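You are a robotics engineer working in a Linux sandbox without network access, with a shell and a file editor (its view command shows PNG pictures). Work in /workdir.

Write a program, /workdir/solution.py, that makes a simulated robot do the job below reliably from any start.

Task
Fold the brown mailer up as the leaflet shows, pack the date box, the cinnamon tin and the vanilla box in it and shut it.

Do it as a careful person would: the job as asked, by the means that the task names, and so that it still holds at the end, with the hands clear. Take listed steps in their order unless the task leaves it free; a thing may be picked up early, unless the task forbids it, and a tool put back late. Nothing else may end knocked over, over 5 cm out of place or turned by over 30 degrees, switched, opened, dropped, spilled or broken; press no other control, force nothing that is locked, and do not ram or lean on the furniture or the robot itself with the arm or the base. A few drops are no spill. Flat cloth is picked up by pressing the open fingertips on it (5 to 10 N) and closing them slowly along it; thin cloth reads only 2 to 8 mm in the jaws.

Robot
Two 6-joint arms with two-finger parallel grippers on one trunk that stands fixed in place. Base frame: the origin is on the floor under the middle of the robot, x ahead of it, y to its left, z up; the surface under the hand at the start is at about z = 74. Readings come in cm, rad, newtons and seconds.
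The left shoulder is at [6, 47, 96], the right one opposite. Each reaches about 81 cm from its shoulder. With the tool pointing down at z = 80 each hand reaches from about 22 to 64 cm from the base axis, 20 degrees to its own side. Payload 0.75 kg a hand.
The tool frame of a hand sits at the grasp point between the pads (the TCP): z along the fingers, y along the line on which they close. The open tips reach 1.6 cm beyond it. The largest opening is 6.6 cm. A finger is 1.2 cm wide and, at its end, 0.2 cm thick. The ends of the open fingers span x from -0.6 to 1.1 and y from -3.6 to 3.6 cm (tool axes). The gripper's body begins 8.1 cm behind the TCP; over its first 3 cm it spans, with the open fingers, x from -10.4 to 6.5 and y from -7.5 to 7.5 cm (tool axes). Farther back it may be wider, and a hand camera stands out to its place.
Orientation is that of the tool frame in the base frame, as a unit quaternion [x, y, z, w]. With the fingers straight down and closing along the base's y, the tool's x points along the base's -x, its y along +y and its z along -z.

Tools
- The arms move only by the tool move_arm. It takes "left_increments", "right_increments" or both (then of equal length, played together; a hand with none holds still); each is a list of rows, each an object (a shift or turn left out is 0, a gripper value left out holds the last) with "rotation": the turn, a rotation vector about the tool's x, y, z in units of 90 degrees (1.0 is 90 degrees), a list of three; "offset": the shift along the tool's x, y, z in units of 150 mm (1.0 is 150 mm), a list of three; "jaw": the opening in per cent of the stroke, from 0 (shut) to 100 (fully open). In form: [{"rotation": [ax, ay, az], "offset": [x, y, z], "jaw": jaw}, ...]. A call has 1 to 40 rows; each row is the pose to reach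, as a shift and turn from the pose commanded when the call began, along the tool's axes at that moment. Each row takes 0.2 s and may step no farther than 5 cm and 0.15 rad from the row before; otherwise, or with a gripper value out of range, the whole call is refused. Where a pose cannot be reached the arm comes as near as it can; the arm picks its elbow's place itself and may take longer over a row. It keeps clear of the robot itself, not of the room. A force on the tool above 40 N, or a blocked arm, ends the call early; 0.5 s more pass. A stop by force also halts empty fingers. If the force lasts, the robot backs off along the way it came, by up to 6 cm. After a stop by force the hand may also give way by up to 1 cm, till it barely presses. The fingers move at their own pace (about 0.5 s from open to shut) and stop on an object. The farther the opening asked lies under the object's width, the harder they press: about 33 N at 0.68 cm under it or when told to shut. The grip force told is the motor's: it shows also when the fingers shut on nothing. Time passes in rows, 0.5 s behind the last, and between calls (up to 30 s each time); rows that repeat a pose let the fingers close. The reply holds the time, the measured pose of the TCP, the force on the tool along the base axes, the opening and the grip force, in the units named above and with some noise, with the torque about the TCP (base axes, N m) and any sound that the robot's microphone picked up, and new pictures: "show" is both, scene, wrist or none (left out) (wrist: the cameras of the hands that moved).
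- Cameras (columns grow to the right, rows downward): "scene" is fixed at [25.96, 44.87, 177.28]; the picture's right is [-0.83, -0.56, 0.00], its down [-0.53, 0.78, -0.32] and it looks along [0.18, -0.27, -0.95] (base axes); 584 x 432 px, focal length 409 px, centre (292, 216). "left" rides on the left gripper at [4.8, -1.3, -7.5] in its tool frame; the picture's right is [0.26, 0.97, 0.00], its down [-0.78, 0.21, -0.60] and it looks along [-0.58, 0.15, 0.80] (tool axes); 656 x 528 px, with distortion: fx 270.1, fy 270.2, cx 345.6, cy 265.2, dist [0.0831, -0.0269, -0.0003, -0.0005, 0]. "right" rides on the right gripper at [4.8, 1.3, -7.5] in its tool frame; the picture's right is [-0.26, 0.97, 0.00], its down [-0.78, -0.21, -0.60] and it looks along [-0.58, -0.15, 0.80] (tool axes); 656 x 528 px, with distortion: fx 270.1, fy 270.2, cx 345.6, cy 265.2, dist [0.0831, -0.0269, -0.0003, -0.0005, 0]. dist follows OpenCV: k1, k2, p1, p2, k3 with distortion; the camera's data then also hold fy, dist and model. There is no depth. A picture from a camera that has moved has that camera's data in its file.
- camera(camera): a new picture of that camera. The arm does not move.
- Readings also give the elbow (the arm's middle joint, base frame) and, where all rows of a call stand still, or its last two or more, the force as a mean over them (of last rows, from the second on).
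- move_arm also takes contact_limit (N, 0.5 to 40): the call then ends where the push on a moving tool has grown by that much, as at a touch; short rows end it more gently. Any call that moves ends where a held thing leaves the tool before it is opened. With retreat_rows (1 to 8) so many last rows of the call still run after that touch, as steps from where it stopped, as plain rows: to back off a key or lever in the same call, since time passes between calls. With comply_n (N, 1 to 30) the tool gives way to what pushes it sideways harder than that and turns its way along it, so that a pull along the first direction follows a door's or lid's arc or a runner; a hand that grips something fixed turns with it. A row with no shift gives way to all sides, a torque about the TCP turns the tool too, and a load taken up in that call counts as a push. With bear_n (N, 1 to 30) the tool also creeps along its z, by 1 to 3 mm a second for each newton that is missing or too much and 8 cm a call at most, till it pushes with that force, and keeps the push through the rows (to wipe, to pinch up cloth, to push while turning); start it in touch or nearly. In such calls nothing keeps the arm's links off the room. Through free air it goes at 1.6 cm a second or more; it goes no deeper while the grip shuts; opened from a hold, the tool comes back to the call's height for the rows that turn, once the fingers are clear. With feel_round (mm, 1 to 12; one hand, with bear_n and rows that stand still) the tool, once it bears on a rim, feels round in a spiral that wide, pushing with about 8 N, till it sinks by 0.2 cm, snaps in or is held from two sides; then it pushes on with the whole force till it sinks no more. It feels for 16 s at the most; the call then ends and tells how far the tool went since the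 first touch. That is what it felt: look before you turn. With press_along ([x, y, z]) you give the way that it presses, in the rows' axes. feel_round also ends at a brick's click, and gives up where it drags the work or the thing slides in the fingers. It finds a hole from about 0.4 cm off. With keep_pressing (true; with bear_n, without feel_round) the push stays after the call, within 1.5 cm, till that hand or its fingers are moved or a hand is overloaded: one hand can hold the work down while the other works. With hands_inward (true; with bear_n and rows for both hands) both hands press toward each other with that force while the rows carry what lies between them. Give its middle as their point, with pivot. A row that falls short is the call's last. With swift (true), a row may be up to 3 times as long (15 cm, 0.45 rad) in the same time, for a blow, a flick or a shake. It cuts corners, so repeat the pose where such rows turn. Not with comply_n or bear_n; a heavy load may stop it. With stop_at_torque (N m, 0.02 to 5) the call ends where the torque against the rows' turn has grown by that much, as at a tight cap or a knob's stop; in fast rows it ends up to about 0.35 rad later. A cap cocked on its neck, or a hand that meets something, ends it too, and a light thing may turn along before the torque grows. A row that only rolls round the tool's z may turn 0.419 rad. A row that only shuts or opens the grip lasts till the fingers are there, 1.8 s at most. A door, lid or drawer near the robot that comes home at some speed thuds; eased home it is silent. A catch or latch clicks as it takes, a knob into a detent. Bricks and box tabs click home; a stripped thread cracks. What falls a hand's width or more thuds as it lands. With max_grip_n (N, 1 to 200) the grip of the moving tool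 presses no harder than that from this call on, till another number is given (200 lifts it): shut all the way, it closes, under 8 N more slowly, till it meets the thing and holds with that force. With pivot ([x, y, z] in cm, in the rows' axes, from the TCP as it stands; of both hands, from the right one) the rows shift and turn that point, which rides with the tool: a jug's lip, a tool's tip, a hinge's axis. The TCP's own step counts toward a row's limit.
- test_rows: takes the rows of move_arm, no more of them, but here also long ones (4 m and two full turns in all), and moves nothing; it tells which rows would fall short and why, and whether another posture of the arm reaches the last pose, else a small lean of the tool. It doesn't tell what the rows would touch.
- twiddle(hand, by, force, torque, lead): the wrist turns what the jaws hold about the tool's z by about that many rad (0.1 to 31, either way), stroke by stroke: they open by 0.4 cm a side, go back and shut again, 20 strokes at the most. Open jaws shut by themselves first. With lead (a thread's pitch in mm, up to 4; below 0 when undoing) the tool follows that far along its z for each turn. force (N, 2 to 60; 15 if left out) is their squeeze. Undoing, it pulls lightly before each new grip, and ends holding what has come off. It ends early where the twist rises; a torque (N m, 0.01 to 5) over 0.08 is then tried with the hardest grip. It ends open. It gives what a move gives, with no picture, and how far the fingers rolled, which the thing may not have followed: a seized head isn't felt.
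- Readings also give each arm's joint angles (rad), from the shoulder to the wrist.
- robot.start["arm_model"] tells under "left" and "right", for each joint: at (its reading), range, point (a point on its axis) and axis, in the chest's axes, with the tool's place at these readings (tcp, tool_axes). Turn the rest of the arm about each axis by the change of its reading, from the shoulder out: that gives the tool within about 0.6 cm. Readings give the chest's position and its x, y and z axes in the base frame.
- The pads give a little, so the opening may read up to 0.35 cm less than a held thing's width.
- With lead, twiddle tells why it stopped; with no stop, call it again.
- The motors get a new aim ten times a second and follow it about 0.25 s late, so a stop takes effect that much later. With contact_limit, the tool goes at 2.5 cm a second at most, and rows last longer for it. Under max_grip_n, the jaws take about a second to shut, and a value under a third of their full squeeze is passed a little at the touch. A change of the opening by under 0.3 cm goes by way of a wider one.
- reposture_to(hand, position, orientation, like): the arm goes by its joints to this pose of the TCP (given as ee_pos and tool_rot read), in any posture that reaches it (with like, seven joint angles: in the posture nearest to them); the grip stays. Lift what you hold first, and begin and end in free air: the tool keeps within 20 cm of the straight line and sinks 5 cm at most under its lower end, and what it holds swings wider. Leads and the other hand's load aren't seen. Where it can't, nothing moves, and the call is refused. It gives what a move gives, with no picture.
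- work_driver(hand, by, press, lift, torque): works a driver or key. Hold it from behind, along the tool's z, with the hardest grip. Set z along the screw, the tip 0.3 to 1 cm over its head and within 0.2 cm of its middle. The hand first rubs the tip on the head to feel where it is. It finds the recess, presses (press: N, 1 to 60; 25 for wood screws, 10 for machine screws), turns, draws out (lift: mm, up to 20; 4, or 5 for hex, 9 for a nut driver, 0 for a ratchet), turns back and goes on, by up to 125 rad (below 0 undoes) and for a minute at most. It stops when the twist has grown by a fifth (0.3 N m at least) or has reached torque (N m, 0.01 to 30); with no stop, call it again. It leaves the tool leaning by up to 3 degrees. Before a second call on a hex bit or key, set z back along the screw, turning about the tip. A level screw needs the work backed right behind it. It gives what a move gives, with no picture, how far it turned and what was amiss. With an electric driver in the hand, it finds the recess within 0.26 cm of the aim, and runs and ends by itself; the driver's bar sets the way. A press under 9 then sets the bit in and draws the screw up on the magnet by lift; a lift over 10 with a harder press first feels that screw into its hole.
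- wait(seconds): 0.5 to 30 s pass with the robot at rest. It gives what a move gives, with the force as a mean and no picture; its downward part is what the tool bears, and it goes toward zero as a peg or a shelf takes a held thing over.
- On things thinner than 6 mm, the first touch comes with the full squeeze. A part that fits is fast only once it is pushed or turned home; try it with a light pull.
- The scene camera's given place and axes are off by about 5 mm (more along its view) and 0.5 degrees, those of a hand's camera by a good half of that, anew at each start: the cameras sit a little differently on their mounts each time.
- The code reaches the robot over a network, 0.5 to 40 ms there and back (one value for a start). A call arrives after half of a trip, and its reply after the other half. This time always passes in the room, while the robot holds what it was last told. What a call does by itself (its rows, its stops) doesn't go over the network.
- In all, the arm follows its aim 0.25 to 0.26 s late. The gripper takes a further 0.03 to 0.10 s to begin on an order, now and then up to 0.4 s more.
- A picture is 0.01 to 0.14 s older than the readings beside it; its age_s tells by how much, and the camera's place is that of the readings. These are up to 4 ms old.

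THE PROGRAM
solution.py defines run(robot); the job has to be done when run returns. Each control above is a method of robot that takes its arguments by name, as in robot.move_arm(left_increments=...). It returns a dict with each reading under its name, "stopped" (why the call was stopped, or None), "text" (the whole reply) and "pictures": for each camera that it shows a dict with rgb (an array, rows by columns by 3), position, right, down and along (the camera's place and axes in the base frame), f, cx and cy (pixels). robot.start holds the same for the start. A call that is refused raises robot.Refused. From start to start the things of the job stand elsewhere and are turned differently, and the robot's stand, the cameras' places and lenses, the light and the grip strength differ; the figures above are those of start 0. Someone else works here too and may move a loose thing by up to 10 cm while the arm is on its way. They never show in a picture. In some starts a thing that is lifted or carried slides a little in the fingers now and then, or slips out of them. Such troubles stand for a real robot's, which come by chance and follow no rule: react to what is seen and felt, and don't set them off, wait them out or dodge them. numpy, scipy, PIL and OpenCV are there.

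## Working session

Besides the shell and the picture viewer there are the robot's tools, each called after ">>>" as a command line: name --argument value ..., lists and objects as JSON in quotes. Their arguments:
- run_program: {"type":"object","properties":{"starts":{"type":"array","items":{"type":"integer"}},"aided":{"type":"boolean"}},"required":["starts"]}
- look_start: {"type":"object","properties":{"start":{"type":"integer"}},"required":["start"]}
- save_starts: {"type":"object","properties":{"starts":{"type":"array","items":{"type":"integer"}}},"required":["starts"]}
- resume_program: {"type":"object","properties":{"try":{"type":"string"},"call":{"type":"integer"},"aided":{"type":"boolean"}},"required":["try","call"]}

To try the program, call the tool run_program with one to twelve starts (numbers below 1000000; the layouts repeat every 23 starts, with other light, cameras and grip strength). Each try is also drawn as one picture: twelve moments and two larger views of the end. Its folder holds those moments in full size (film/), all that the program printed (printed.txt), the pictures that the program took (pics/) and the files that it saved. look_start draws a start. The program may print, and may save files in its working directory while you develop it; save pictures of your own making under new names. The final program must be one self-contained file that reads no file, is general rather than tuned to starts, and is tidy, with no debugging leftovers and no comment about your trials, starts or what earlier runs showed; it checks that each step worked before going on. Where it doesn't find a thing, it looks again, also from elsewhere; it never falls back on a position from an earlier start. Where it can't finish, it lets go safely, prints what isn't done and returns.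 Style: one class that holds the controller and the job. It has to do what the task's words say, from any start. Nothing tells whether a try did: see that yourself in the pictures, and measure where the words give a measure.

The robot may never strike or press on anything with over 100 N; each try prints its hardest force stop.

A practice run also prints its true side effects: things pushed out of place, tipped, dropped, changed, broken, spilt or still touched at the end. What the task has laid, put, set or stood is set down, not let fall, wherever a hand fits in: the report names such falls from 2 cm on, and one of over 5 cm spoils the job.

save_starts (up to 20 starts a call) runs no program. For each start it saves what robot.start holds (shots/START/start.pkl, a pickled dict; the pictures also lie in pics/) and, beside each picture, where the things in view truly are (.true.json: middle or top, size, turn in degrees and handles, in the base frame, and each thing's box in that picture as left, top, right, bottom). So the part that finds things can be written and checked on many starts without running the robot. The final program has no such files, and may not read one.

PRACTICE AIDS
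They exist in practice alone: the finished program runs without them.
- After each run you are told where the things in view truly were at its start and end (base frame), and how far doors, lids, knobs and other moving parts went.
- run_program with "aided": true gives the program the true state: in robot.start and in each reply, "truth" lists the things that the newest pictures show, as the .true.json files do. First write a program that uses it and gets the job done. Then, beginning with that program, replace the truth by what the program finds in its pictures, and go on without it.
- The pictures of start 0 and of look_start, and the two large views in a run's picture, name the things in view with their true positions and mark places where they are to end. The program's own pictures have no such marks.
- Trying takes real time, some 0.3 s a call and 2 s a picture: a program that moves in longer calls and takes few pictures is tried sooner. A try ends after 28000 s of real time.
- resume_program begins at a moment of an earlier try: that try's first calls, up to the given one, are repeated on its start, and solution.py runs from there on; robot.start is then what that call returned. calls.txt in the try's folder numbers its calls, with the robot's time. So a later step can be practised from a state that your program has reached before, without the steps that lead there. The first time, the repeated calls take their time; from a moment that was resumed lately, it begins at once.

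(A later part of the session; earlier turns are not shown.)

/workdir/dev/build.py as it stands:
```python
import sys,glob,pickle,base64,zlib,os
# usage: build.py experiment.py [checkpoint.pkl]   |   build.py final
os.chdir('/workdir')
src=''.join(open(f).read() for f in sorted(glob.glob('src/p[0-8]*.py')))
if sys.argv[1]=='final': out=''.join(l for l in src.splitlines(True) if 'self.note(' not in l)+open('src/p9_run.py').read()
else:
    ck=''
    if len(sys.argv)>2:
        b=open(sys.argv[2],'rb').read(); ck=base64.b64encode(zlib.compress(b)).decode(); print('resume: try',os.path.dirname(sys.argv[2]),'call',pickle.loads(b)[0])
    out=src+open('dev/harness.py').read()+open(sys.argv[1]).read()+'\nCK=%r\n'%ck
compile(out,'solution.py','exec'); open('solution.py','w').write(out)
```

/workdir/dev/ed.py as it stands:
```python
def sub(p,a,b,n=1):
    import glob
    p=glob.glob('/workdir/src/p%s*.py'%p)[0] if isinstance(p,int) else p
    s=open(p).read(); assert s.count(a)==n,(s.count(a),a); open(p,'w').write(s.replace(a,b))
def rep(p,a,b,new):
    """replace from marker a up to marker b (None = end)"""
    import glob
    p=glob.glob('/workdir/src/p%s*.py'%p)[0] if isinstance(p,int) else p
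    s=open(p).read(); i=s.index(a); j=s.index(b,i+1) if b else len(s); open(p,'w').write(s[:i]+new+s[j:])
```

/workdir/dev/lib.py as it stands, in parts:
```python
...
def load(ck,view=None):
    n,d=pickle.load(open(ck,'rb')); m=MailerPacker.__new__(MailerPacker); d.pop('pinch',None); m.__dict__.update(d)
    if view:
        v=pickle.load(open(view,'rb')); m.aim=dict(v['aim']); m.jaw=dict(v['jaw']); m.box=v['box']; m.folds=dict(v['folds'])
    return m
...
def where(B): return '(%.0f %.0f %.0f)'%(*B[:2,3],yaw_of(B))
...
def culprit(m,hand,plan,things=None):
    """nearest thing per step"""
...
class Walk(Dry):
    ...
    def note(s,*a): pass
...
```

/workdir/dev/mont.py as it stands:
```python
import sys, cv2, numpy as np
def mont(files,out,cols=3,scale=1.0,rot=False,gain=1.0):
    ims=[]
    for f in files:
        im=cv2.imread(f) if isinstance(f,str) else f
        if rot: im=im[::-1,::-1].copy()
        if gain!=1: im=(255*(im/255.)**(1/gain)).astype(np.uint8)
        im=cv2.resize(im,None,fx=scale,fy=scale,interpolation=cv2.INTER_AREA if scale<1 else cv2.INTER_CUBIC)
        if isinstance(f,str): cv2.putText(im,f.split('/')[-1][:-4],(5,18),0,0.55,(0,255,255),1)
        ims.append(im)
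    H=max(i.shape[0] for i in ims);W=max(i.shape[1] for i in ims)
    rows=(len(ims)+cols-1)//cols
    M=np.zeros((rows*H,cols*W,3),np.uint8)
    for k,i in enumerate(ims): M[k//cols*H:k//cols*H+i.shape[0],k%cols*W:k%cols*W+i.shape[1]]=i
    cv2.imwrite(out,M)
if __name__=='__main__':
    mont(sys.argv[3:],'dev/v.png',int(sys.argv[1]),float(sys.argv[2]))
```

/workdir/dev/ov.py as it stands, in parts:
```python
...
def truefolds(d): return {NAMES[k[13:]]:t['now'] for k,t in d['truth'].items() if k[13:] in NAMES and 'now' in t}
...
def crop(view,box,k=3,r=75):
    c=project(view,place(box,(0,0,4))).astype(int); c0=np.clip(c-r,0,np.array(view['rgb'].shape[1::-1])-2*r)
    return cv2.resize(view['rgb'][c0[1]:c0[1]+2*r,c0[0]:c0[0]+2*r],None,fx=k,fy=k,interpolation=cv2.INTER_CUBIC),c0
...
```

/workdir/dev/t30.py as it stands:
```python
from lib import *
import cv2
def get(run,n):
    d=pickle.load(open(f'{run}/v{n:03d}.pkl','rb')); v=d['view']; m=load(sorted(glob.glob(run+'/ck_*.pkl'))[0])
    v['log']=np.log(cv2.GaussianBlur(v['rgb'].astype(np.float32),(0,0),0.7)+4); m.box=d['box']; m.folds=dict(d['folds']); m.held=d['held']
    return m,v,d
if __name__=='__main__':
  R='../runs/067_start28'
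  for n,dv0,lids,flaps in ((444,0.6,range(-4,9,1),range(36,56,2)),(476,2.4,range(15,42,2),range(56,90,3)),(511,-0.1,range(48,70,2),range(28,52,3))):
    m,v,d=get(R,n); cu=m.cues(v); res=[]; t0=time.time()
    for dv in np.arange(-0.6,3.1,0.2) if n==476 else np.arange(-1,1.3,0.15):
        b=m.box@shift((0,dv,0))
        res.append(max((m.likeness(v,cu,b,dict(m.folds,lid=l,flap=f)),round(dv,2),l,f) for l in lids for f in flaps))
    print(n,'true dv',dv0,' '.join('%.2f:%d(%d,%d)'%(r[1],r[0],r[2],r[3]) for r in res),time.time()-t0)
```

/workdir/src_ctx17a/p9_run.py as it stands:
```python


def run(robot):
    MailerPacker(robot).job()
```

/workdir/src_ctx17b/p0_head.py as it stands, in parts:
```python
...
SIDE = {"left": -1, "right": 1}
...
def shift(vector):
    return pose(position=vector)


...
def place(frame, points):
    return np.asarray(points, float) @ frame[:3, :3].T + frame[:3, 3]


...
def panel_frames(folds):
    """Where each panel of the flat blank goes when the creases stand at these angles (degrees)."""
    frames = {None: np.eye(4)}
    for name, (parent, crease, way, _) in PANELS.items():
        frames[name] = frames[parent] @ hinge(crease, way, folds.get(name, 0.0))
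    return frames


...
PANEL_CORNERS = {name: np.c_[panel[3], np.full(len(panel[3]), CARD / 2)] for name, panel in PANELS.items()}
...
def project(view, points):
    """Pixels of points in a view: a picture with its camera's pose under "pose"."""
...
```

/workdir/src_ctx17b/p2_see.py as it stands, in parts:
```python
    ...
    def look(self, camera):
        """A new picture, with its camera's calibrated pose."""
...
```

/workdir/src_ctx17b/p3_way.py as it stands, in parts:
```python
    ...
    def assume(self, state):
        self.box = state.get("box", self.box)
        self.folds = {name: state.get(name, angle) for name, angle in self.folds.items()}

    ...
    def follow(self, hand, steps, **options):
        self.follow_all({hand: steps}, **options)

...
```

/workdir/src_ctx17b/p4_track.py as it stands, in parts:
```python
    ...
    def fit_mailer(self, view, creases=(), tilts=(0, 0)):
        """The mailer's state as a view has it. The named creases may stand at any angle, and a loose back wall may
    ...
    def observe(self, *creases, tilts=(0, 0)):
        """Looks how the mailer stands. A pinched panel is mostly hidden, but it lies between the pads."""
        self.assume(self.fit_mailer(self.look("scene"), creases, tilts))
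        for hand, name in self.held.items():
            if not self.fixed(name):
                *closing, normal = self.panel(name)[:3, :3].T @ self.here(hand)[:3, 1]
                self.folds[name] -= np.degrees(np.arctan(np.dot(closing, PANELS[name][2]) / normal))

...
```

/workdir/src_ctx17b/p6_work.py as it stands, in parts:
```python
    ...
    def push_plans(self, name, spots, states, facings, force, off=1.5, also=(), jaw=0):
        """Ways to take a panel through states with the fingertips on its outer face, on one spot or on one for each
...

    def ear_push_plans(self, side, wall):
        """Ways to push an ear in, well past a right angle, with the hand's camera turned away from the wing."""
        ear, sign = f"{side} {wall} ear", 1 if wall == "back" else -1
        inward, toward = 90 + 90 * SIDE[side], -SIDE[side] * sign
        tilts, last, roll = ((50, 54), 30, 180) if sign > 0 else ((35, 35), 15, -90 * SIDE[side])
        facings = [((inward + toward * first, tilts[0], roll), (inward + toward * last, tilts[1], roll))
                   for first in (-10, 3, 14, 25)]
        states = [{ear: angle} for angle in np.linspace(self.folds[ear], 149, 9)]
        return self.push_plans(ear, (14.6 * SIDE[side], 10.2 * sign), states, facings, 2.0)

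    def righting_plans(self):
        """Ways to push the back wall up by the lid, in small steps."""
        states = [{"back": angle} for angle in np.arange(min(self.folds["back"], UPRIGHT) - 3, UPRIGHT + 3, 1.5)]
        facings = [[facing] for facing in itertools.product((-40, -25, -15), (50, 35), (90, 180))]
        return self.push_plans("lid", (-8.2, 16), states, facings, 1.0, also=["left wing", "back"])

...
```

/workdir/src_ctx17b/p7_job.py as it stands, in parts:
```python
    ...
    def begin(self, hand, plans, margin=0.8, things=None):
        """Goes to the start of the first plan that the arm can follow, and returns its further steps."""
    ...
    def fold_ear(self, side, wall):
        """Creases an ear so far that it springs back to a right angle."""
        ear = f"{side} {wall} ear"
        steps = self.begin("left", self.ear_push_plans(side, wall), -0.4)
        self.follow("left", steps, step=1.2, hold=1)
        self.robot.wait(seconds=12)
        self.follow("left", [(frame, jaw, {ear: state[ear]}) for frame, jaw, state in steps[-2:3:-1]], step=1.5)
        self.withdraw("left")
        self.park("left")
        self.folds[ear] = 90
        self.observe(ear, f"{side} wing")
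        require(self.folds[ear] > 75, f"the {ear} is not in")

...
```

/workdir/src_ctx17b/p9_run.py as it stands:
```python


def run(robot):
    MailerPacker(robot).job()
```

View /workdir/dev/v.png

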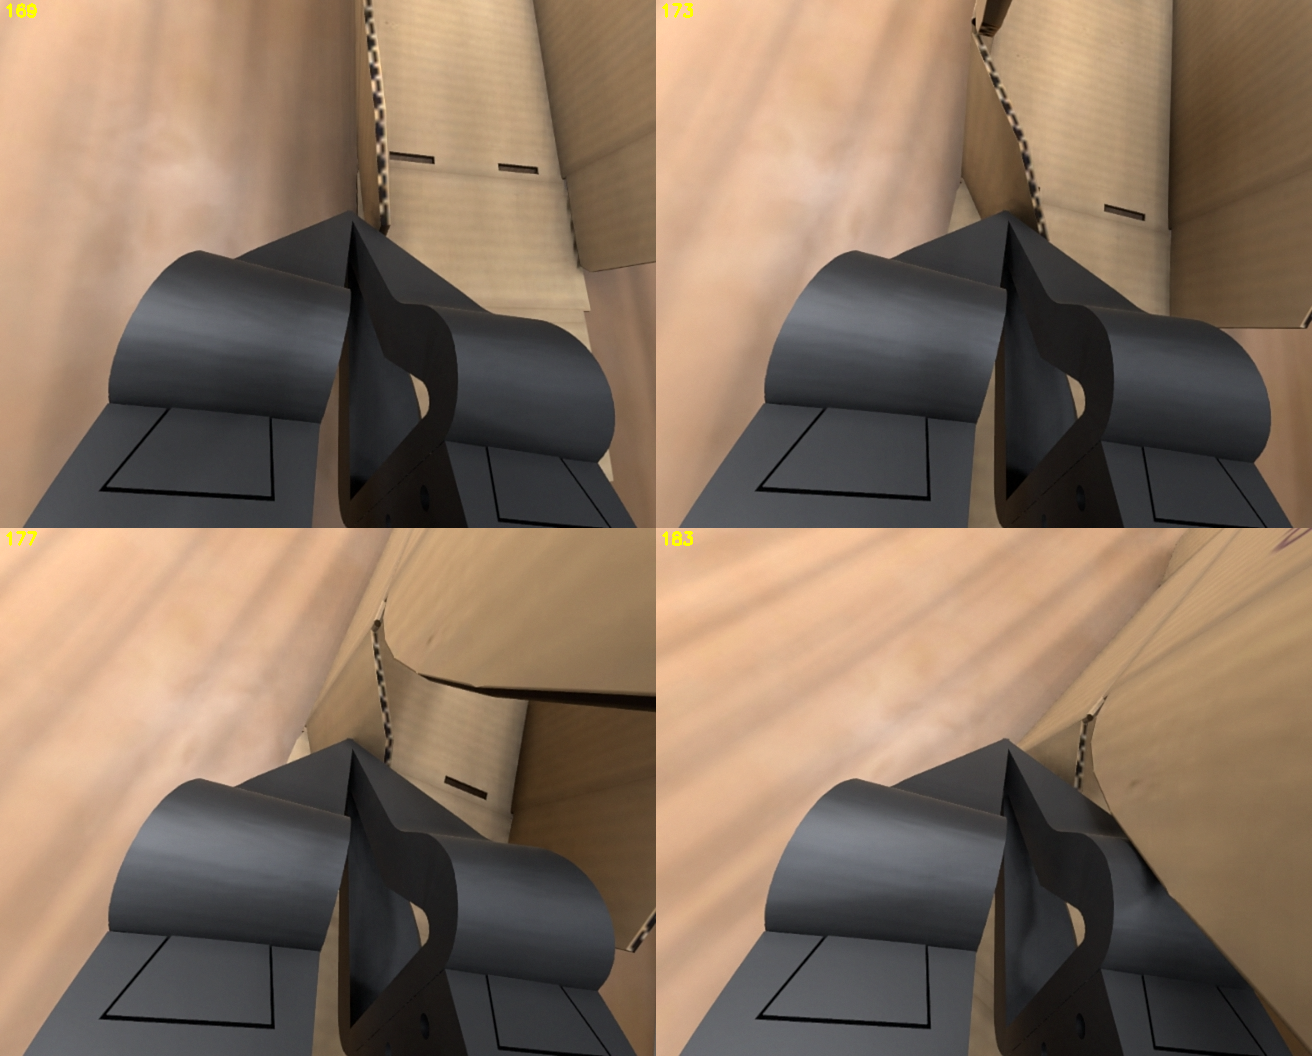

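```bash
cd /workdir/dev && cat > t.py <<'EOF'
from ov import *
ims=[]
for n in (171,175,179,186):
    m,v,d=get('../runs/080_start83',n) if 0 else (None,)*3
    d=pickle.load(open(f'../runs/080_start83/v{n}.pkl','rb')); v=d['view']; F=truefolds(d); t=d['truth']
    print(n,{k[13:]:(x.get('now'),x['centre']) for k,x in t.items() if k in d['new'] and ('left' in k or 'back' in k or k=='brown mailer') and 'centre' in x}, t['brown mailer'].get('tilt'))
    im=np.clip(v['rgb']*1.4,0,255).astype(np.uint8).copy()
    folds={**d['folds'],**F}; fr=panel_frames(folds)
    if n==186:
        im,c0=crop(v,d['box']@shift((-10,4,0)),6,44); im=im.copy(); im=np.pad(im,((0,0),(0,128),(0,0)))
    else:
      for name in ('left back ear','left outer','left wing','floor'):
        P=PANEL_CORNERS[name]; P=np.vstack([np.linspace(a,b,12) for a,b in zip(P,np.roll(P,-1,0))])
        W=place(d['box']@fr[name],P); ok=((W-v['pose'][:3,3])@v['pose'][:3,2])>2
        for p in project(v,W[ok]): cv2.circle(im,tuple(np.int32(p)),2,(0,255,0) if 'ear' in name else (255,255,0),-1)
    ims.append(im)
cv2.imwrite('v.png',np.vstack([np.hstack(ims[:2]),np.hstack(ims[2:])])[...,::-1])
EOF
OMP_NUM_THREADS=1 python3 t.py | cut -c1-600
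```

```text
171 {'': (None, [38.9, 22.8, 74.2]), 'left front ear': (1.2, [32.8, 35.6, 77.7]), 'left outer wall': (-0.0, [39.0, 36.8, 74.2]), 'left lid wing': (8.1, [46.8, 34.7, 87.4]), 'left inner wall': (0.0, [39.1, 44.7, 74.2]), 'left back ear': (21.7, [44.7, 35.3, 77.8]), 'left wall top': (0.0, [39.0, 40.8, 74.2])} 0
175 {'': (None, [38.8, 22.9, 74.3]), 'right back ear': (-14.8, [45.2, 10.2, 77.7]), 'left front ear': (1.2, [32.6, 35.6, 78.0]), 'left outer wall': (-3.3, [38.7, 36.9, 74.3]), 'left lid wing': (8.1, [42.5, 34.6, 87.6]), 'left inner wall': (0.6, [38.7, 44.8, 74.2]), 'left back ear': (31.7, [42.9, 35.2, 77.8]), 'left wall top': (1.7, [38.7, 40.9, 74.2])} 1
179 {'': (None, [38.7, 22.9, 74.6]), 'left front ear': (1.2, [32.5, 35.5, 78.6]), 'left outer wall': (-8.8, [38.6, 36.9, 74.6]), 'left lid wing': (8.1, [40.7, 34.3, 87.7]), 'left inner wall': (1.9, [38.5, 44.8, 74.1]), 'left back ear': (32.7, [42.4, 35.1, 78.0]), 'left wall top': (4.6, [38.6, 40.8, 74.2])} 2
186 {'': (None, [39.2, 22.4, 74.5]), 'right back ear': (-14.8, [44.8, 9.4, 77.6]), 'left front ear': (1.2, [33.6, 35.3, 78.5]), 'left outer wall': (-7.9, [39.7, 36.4, 74.5]), 'left lid wing': (7.6, [42.4, 33.8, 87.8]), 'left inner wall': (1.5, [40.0, 44.3, 74.2]), 'left back ear': (36.4, [43.4, 34.4, 78.0]), 'left wall top': (5.7, [39.9, 40.4, 74.1])} 2
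```

View /workdir/dev/v.png

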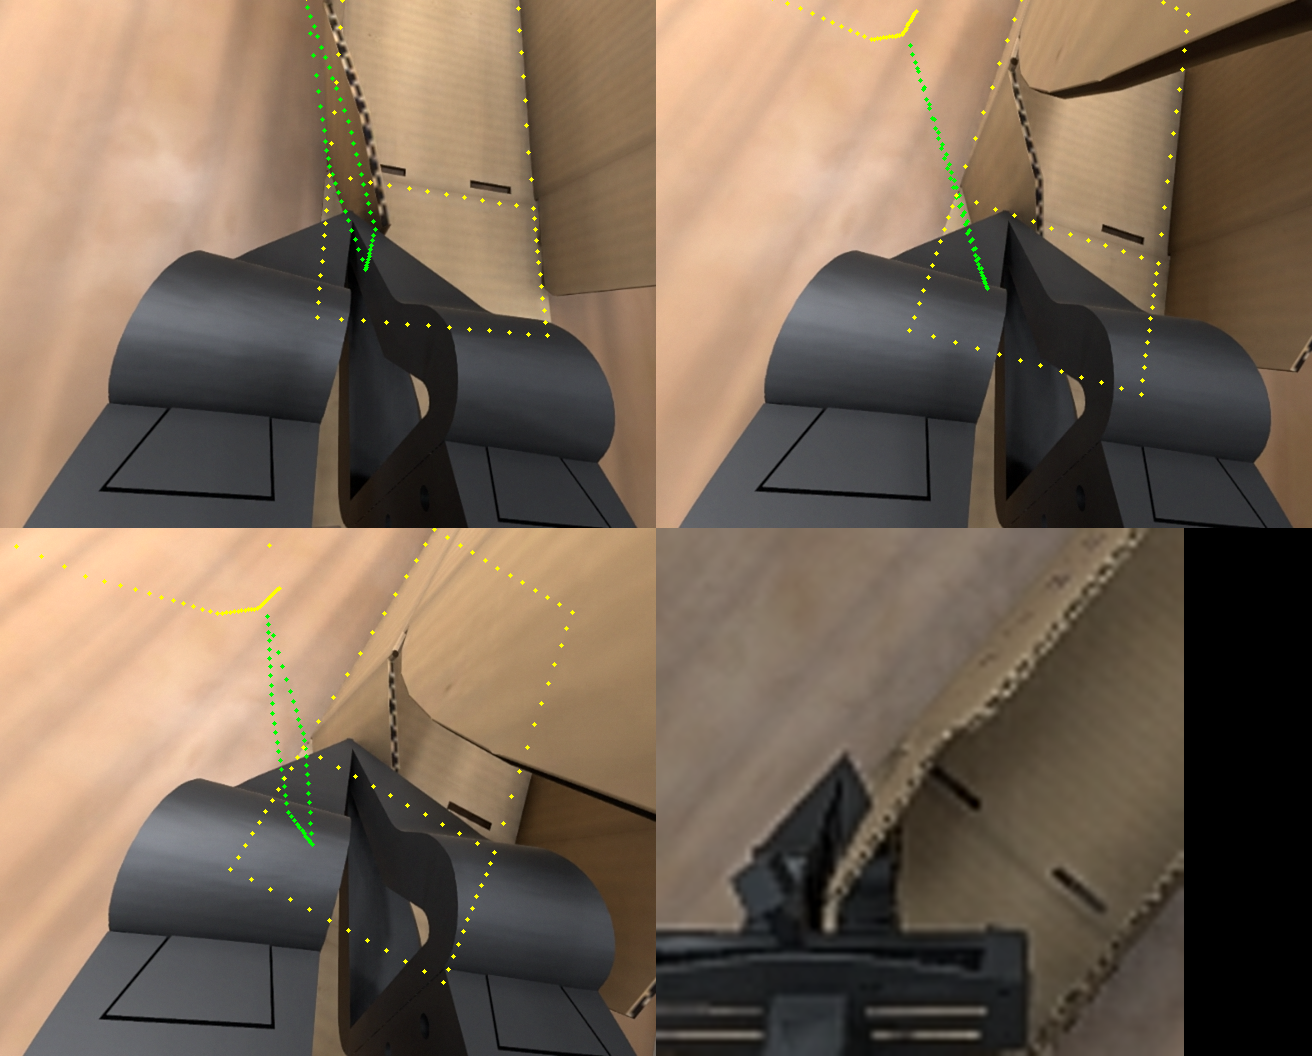

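```bash
cd /workdir/dev && cat > t.py <<'EOF'
from lib import *
from t30 import get
def plans(m,side,v,tilts):
    ear=f'{side} back ear'; inward, toward = 90 + 90 * SIDE[side], -SIDE[side]
    facings = [((inward + toward * first, tilts[0], 180), (inward + toward * 30, tilts[1], 180)) for first in (3, 14)]
    states = [{ear: angle} for angle in np.linspace(m.folds[ear], 149, 9)]
    return m.push_plans(ear, (14.6 * SIDE[side], v), states, facings, 2.0)
for run,n,side in (('../runs/079_start83',160,'left'),):
    m,v,d=get(run,n); m.aim=dict(d['aim']); m.jaw=d['jaw']; m.clutter=d['clutter']; m.zero=d['zero']
    m.assume(m.fit_mailer(v))
    for back in (76,88):
      m.folds['back']=back
      for sv,t in ((10.2,(50,54)),(8.8,(50,54)),(8.3,(46,50)),(7.8,(44,48))):
        for p in list(plans(m,side,sv,t))[:1]: print(back,sv,t,culprit(m,'left',p))
m=load('../runs/079_start81/ck_s3.pkl')
for f in sorted(glob.glob('../runs/079_start81/v*.pkl')):
    d=pickle.load(open(f,'rb'))
    if d['locked']==['left'] and d['tag']=='hold_front': break
m.aim=dict(d['aim']); m.jaw=d['jaw']; m.box=d['box']; m.folds=d['folds']; print(f,where(m.box),{k:round(x) for k,x in m.folds.items() if abs(x)>.5})
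for sv,t in ((10.2,(50,54)),(8.8,(50,54)),(8.3,(46,50))):
    for p in plans(m,'right',sv,t): print(sv,t,culprit(m,'left',p))
EOF
OMP_NUM_THREADS=1 python3 t.py | cut -c1-220
```

```text
76 10.2 (50, 54) lee 0.47 things 4.6 | Lwing 1.4 | Lwing 1.3 | Lwing 1.5 | Lwing 1.6 | Linner 2.4 | Linner 2.1 | Linner 2.0 | Lfront ear 1.7 | Lfront ear 1.0 | Lwing 0.8
76 8.8 (50, 54) lee 0.44 things 3.4 | none 0.6 | none 1.0 | none 1.3 | none 1.6 | none 1.8 | Linner 1.1 | Linner 1.1 | Linner 1.0 | Lfront ear 0.3 | Lfront ear -0.1
76 8.3 (46, 50) lee 0.45 Lwing 3.4 | Lwing 1.1 | Lwing 0.9 | Lwing 1.0 | Lwing 1.5 | Louter 2.0 | Linner 1.4 | Linner 1.4 | Lfront ear 0.9 | Lfront ear 0.3 | Lfront ear -0.1
76 7.8 (44, 48) lee 0.46 Lwing 3.1 | Lwing 1.1 | Lwing 0.8 | Lwing 0.8 | Louter 1.3 | Louter 1.5 | Linner 1.5 | Linner 1.5 | Lfront ear 0.8 | Lfront ear 0.1 | Lfront ear -0.2
88 10.2 (50, 54) lee 0.51 Lwing 4.8 | Lwing 1.3 | Lwing 1.2 | Lwing 1.2 | Lwing 1.0 | Lwing 1.0 | Linner 1.5 | Linner 1.4 | Linner 1.3 | Lfront ear 0.7 | Lwing 0.6
88 8.8 (50, 54) lee 0.47 Lwing 3.9 | Lwing 1.2 | Lwing 1.2 | none 1.2 | Lwing 1.1 | Lwing 1.0 | Linner 0.4 | Linner 0.4 | Linner 0.3 | Lfront ear -0.4 | Lfront ear -0.5
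88 8.3 (46, 50) lee 0.48 Lwing 3.4 | Lwing 0.8 | Lwing 0.7 | Lwing 0.8 | Lwing 0.5 | Lwing 0.9 | Linner 0.9 | Linner 0.7 | Lfront ear 0.5 | Lfront ear -0.2 | Lfront ear -0.2
88 7.8 (44, 48) lee 0.49 Lwing 2.8 | Lwing 0.8 | Lwing 0.7 | Lwing 0.8 | Lwing 0.6 | Lwing 0.9 | Linner 0.9 | Linner 0.8 | Lfront ear 0.3 | Lfront ear -0.2 | Lfront ear -0.5
../runs/079_start81/v244.pkl (35 18 64) {'front': 90, 'back': 85, 'left front ear': 90, 'left back ear': 90, 'left outer': 90, 'left top': 80, 'left inner': 100, 'left wing': 2, 'right front ear': -2, 'right back ear': -
10.2 (50, 54) lee 0.42 Rwing 3.4 | Rwing 0.4 | Rwing 0.6 | Rwing 1.3 | Rwing 1.4 | Rwing 1.3 | Rinner 1.7 | Rinner 1.5 | Rinner 1.5 | Rfront ear 0.8 | Rfront ear 0.7
10.2 (50, 54) lee 0.41 Rwing 2.7 | Rwing 0.3 | Rwing 0.0 | Rwing 1.3 | Rwing 1.6 | Rwing 1.7 | Rinner 1.6 | Rinner 1.5 | Rfront ear 1.3 | Rfront ear 0.9 | Rfront ear 0.7
8.8 (50, 54) lee 0.38 Rwing 2.8 | none 0.9 | Rwing 0.3 | none 1.1 | none 1.2 | none 1.2 | Rinner 0.8 | Rinner 0.5 | Rinner 0.5 | Rfront ear -0.2 | Rfront ear -0.3
8.8 (50, 54) lee 0.37 Rwing 2.1 | Rwing 0.8 | Rwing -0.2 | none 1.0 | none 1.1 | none 1.2 | Rinner 0.7 | Rinner 0.6 | Rinner 0.4 | Rfront ear -0.3 | Rfront ear -0.3
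8.3 (46, 50) lee 0.41 Rwing 1.9 | Rwing 1.0 | Rwing 0.0 | Rwing 0.8 | Rwing 0.9 | Rwing 0.9 | Rinner 1.3 | Rinner 0.9 | Rfront ear 0.8 | Rfront ear -0.1 | Rfront ear -0.2
8.3 (46, 50) lee 0.40 Rwing 1.1 | Rwing 0.8 | Rwing -0.3 | Rwing 0.7 | Rwing 1.2 | Rwing 1.1 | Rinner 1.0 | Rinner 0.9 | Rfront ear 0.6 | Rfront ear 0.0 | Rfront ear -0.2
```

```bash
cd /workdir/dev && cat > tmp_e.py <<'EOF'
from ed import *
rep(6,'    def ear_push_plans(','    def righting_plans(','''    def ear_push_plans(self, side, wall):
        """Ways to push an ear in, well past a right angle, with the hand's camera turned away from the wing. On the
        back ear the fingers begin low down, or they would push the wall over and the ear would dig into the side."""
        ear, sign = f"{side} {wall} ear", 1 if wall == "back" else -1
        inward, toward = 90 + 90 * SIDE[side], -SIDE[side] * sign
        tilts, last, roll, lowest = ((45, 54), 30, 180, 8.3) if sign > 0 else ((35, 35), 15, -90 * SIDE[side], 10.2)
        facings = [((inward + toward * first, tilts[0], roll), (inward + toward * last, tilts[1], roll))
                   for first in (-10, 3, 14, 25)]
        angles = np.linspace(self.folds[ear], 149, 9)
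        spots = [(14.6 * SIDE[side], sign * np.interp(angle, (40, 130), (lowest, 10.2))) for angle in angles]
        return self.push_plans(ear, spots, [{ear: angle} for angle in angles], facings, 2.0)

''')
sub(7,'self.observe(ear, f"{side} wing")','self.observe("back", ear, f"{side} wing")')
sub(4,'''        self.assume(self.fit_mailer(self.look("scene"), creases, tilts))
''','''        self.worked.update(creases)
        self.assume(self.fit_mailer(self.look("scene"), creases, tilts))
''')
EOF
python3 tmp_e.py; cat > e1.py <<'EOF'
def experiment(m):
    m.observe()
    steps = m.begin("left", m.ear_push_plans('left','back'), -0.4)
    for s in steps:
        m.follow("left",[s],step=1.2); m.note('left',str(round(s[2].get('left back ear',0)))); m.peek('',('scene','left'))
EOF
cd .. && python3 dev/build.py dev/e1.py runs/079_start83/ck_c160.pkl
```

```text
resume: try runs/079_start83 call 160
```

>>> resume_program --try "runs/079_start83" --call 160 --aided true

```text
start 83: the program ran to its end; ended at 283 s after 36 calls; force stops 0; side effects: kit box front is still touched; kit box right front ear is still touched; kit box left back ear is still touched; picture: runs/081_start83/film.png
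truly, at the start (base frame, cm): brown mailer middle [34.1, 19.9, 74.1], turned -79.0 degrees; date box middle [45.3, -16.5, 76.4], turned 170.0 degrees; brown mailer inside top [34.5, 20.0, 74.3], turned -79.0 degrees; cinnamon tin middle [44.2, -24.9, 76.4], turned 173.0 degrees; vanilla box middle [43.3, -32.6, 76.4], turned 176.0 degrees; brown mailer right outer wall middle [36.8, 6.2, 74.1], turned to -0.0 degrees (shut 90.0, open 0.0); goods board middle [44.3, -24.4, 74.8], turned 173.0 degrees; brown mailer right front ear middle [27.1, 5.5, 74.1], turned to -0.0 degrees (shut 90.0, open 0.0); brown mailer right wall top middle [37.6, 2.3, 74.1], turned to 0.0 degrees (shut 90.0, open 0.0); brown mailer front wall middle [24.5, 18.0, 74.1], turned to 0.0 degrees (shut 90.0, open 0.0); brown mailer right back ear middle [46.1, 9.3, 74.1], turned to 0.0 degrees (shut 90.0, open 0.0); brown mailer right inner wall middle [38.4, -1.6, 74.1], turned to 0.0 degrees (shut 90.0, open 0.0); brown mailer back wall middle [43.7, 21.8, 74.1], turned to -0.0 degrees (shut 90.0, open 0.0); brown mailer left front ear middle [22.2, 30.6, 74.1], turned to -0.0 degrees (shut 90.0, open 0.0); brown mailer left outer wall middle [31.4, 33.7, 74.1], turned to 0.0 degrees (shut 90.0, open 0.0); brown mailer right lid wing middle [55.5, 12.0, 74.1], turned to 0.0 degrees (shut 90.0, open 0.0)
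truly, at the end (base frame, cm): brown mailer middle [39.1, 22.6, 74.2], turned -92.0 degrees; date box middle [45.3, -16.5, 76.4], turned 170.0 degrees; brown mailer inside top [39.5, 22.6, 74.4], turned -92.0 degrees; cinnamon tin middle [44.2, -24.9, 76.4], turned 173.0 degrees; vanilla box middle [43.3, -32.6, 76.4], turned 176.0 degrees; brown mailer left back ear middle [44.5, 30.2, 78.0], turned to 146.0 degrees (shut 90.0, open 0.0); brown mailer right front ear middle [32.5, 10.1, 77.6], turned to -0.2 degrees (shut 90.0, open 0.0); brown mailer left outer wall middle [39.6, 36.6, 74.3], turned to -0.3 degrees (shut 90.0, open 0.0); brown mailer right outer wall middle [38.7, 8.7, 74.2], turned to 0.6 degrees (shut 90.0, open 0.0); brown mailer back wall middle [45.8, 22.4, 77.8], turned to 81.5 degrees (shut 90.0, open 0.0); brown mailer left lid wing middle [47.2, 34.2, 87.5], turned to 8.1 degrees (shut 90.0, open 0.0); brown mailer front wall middle [32.9, 22.8, 77.8], turned to 87.8 degrees (shut 90.0, open 0.0); brown mailer right wall top middle [38.6, 4.7, 74.2], turned to -0.2 degrees (shut 90.0, open 0.0); brown mailer left wall top middle [39.7, 40.6, 74.3], turned to 0.0 degrees (shut 90.0, open 0.0); brown mailer lid middle [47.2, 22.3, 87.4], turned to 0.1 degrees (shut 90.0, open 0.0); brown mailer right inner wall middle [38.5, 0.7, 74.2], turned to -0.3 degrees (shut 90.0, open 0.0)
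truly, parts that move: brown mailer right outer wall turns from 90 (shut) to 0 (open) degrees: -0 at the start, -0 to 0.6 on the way, 0.6 at the end; brown mailer right front ear turns from 90 (shut) to 0 (open) degrees: -0 at the start, -1.4 to -0 on the way, -0.2 at the end; brown mailer right wall top turns from 90 (shut) to 0 (open) degrees: 0 at the start, -0.2 to 0 on the way, -0.2 at the end; brown mailer front wall turns from 90 (shut) to 0 (open) degrees: 0 at the start, 0 to 88.1 on the way, 87.8 at the end; brown mailer right back ear turns from 90 (shut) to 0 (open) degrees: 0 at the start, -14.8 to 0 on the way, -14.8 at the end; brown mailer right inner wall turns from 90 (shut) to 0 (open) degrees: 0 at the start, -0.3 to 0 on the way, -0.3 at the end; brown mailer back wall turns from 90 (shut) to 0 (open) degrees: -0 at the start, -0 to 91 on the way, 81.5 at the end; brown mailer left front ear turns from 90 (shut) to 0 (open) degrees: -0 at the start, -0 to 1.2 on the way, 1.2 at the end
```

```bash
cd /workdir && cat runs/081_start83/log.txt | cut -c1-170
```

```text
   [162] experiment (38.8 22.9 -90) moved [0.1 0.3 0. ] [0. 0. 0.] 
   [167] 0 l tip [-15.    8.9   1.7] err [-0.1 -0.  -0. ] F [0.3 0.2 0.9] w 0.0
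   [169] t=273.1 peek  Lbackear=4 front=88 Lwing=8 Rbackear=-15 floor[0.  0.  0.2]
   [170] 6 l tip [-14.7   7.3   1.6] err [ 0.  -0.2 -0.4] F [-1.5  2.9 -2.1] w 0.0
   [172] t=274.1 peek  Lbackear=6 front=88 Lwing=8 floor[0.  0.  0.2]
   [173] 24 l tip [-14.3   5.3   2. ] err [ 0.3 -0.4 -0.5] F [-0.   3.5 -2.4] w 0.0
   [175] t=275.2 peek  Lbackear=25 front=88 Lwing=8 floor[0.  0.  0.2]
   [176] 42 l tip [-13.6   4.    2.5] err [ 0.2 -0.2 -0.4] F [-2.1  2.9 -3.3] w 0.0
   [178] t=276.2 peek  Lbackear=42 front=88 Lwing=8 floor[0.  0.  0.2]
   [179] 59 l tip [-12.6   2.9   3.1] err [ 0.2 -0.2 -0.4] F [-1.7  2.5 -2. ] w 0.0
   [181] t=277.3 peek  Lbackear=57 Lwing=8 front=88 Rbackear=-15 floor[ 0.  -0.1  0.2]
   [182] 77 l tip [-11.5   2.5   3.8] err [ 0.1 -0.1 -0.3] F [-1.6  2.9 -1.5] w 0.0
   [184] t=278.3 peek  Lbackear=74 Lwing=8 front=88 Rbackear=-15 floor[ 0.  -0.1  0.2]
   [185] 95 l tip [-10.    2.3   4.1] err [ 0.1 -0.1 -0.3] F [-2.3  1.5 -2.6] w 0.0
   [187] t=279.4 peek  Lbackear=96 Lwing=8 front=88 back=91 floor[0.  0.  0.2]
   [188] 113 l tip [-8.6  2.7  4.5] err [ 0.  -0.  -0.3] F [-2.1  1.9 -2.7] w 0.0
   [190] t=280.5 peek  Lbackear=115 Lwing=8 front=88 back=89 floor[0.1 0.1 0.2]
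   [191] 131 l tip [-7.4  3.5  4.8] err [-0.1  0.1 -0.2] F [-1.8  1.6 -2.4] w 0.0
   [193] t=281.6 peek  Lbackear=131 Lwing=8 back=86 front=88 floor[0.1 0.2 0.2] lid[ 0.4  7.3 13.5]
   [194] 149 l tip [-6.4  4.5  4.7] err [-0.2  0.1  0. ] F [-1.5 -0.8  2.5] w 0.0
   [196] t=282.6 peek  Lbackear=146 back=82 Lwing=8 front=88 floor[0.2 0.2 0.2] lid[ 0.5  8.3 13.4]
```

```bash
cd /workdir; ls; wc -l src/*; ls runs | tail -20
```

```text
dev
pics
runs
shots
solution.py
src
src_ctx10a
src_ctx11a
src_ctx12a
src_ctx13a
src_ctx14a
src_ctx16a
src_ctx17a
src_ctx17b
src_ctx2
src_ctx9a
start0
   262 src/p0_head.py
   187 src/p1_arm.py
   148 src/p2_see.py
   205 src/p3_way.py
   218 src/p4_track.py
   165 src/p5_fold.py
   191 src/p6_work.py
   639 src/p7_job.py
     4 src/p9_run.py
  2019 total
073_start72
074_start72
075_start72
076_start72
077_start72
078_start72
079_start101
079_start81
079_start83
079_start84
079_start85
079_start86
079_start87
079_start88
079_start89
079_start90
079_start91
079_start94
080_start83
081_start83
```

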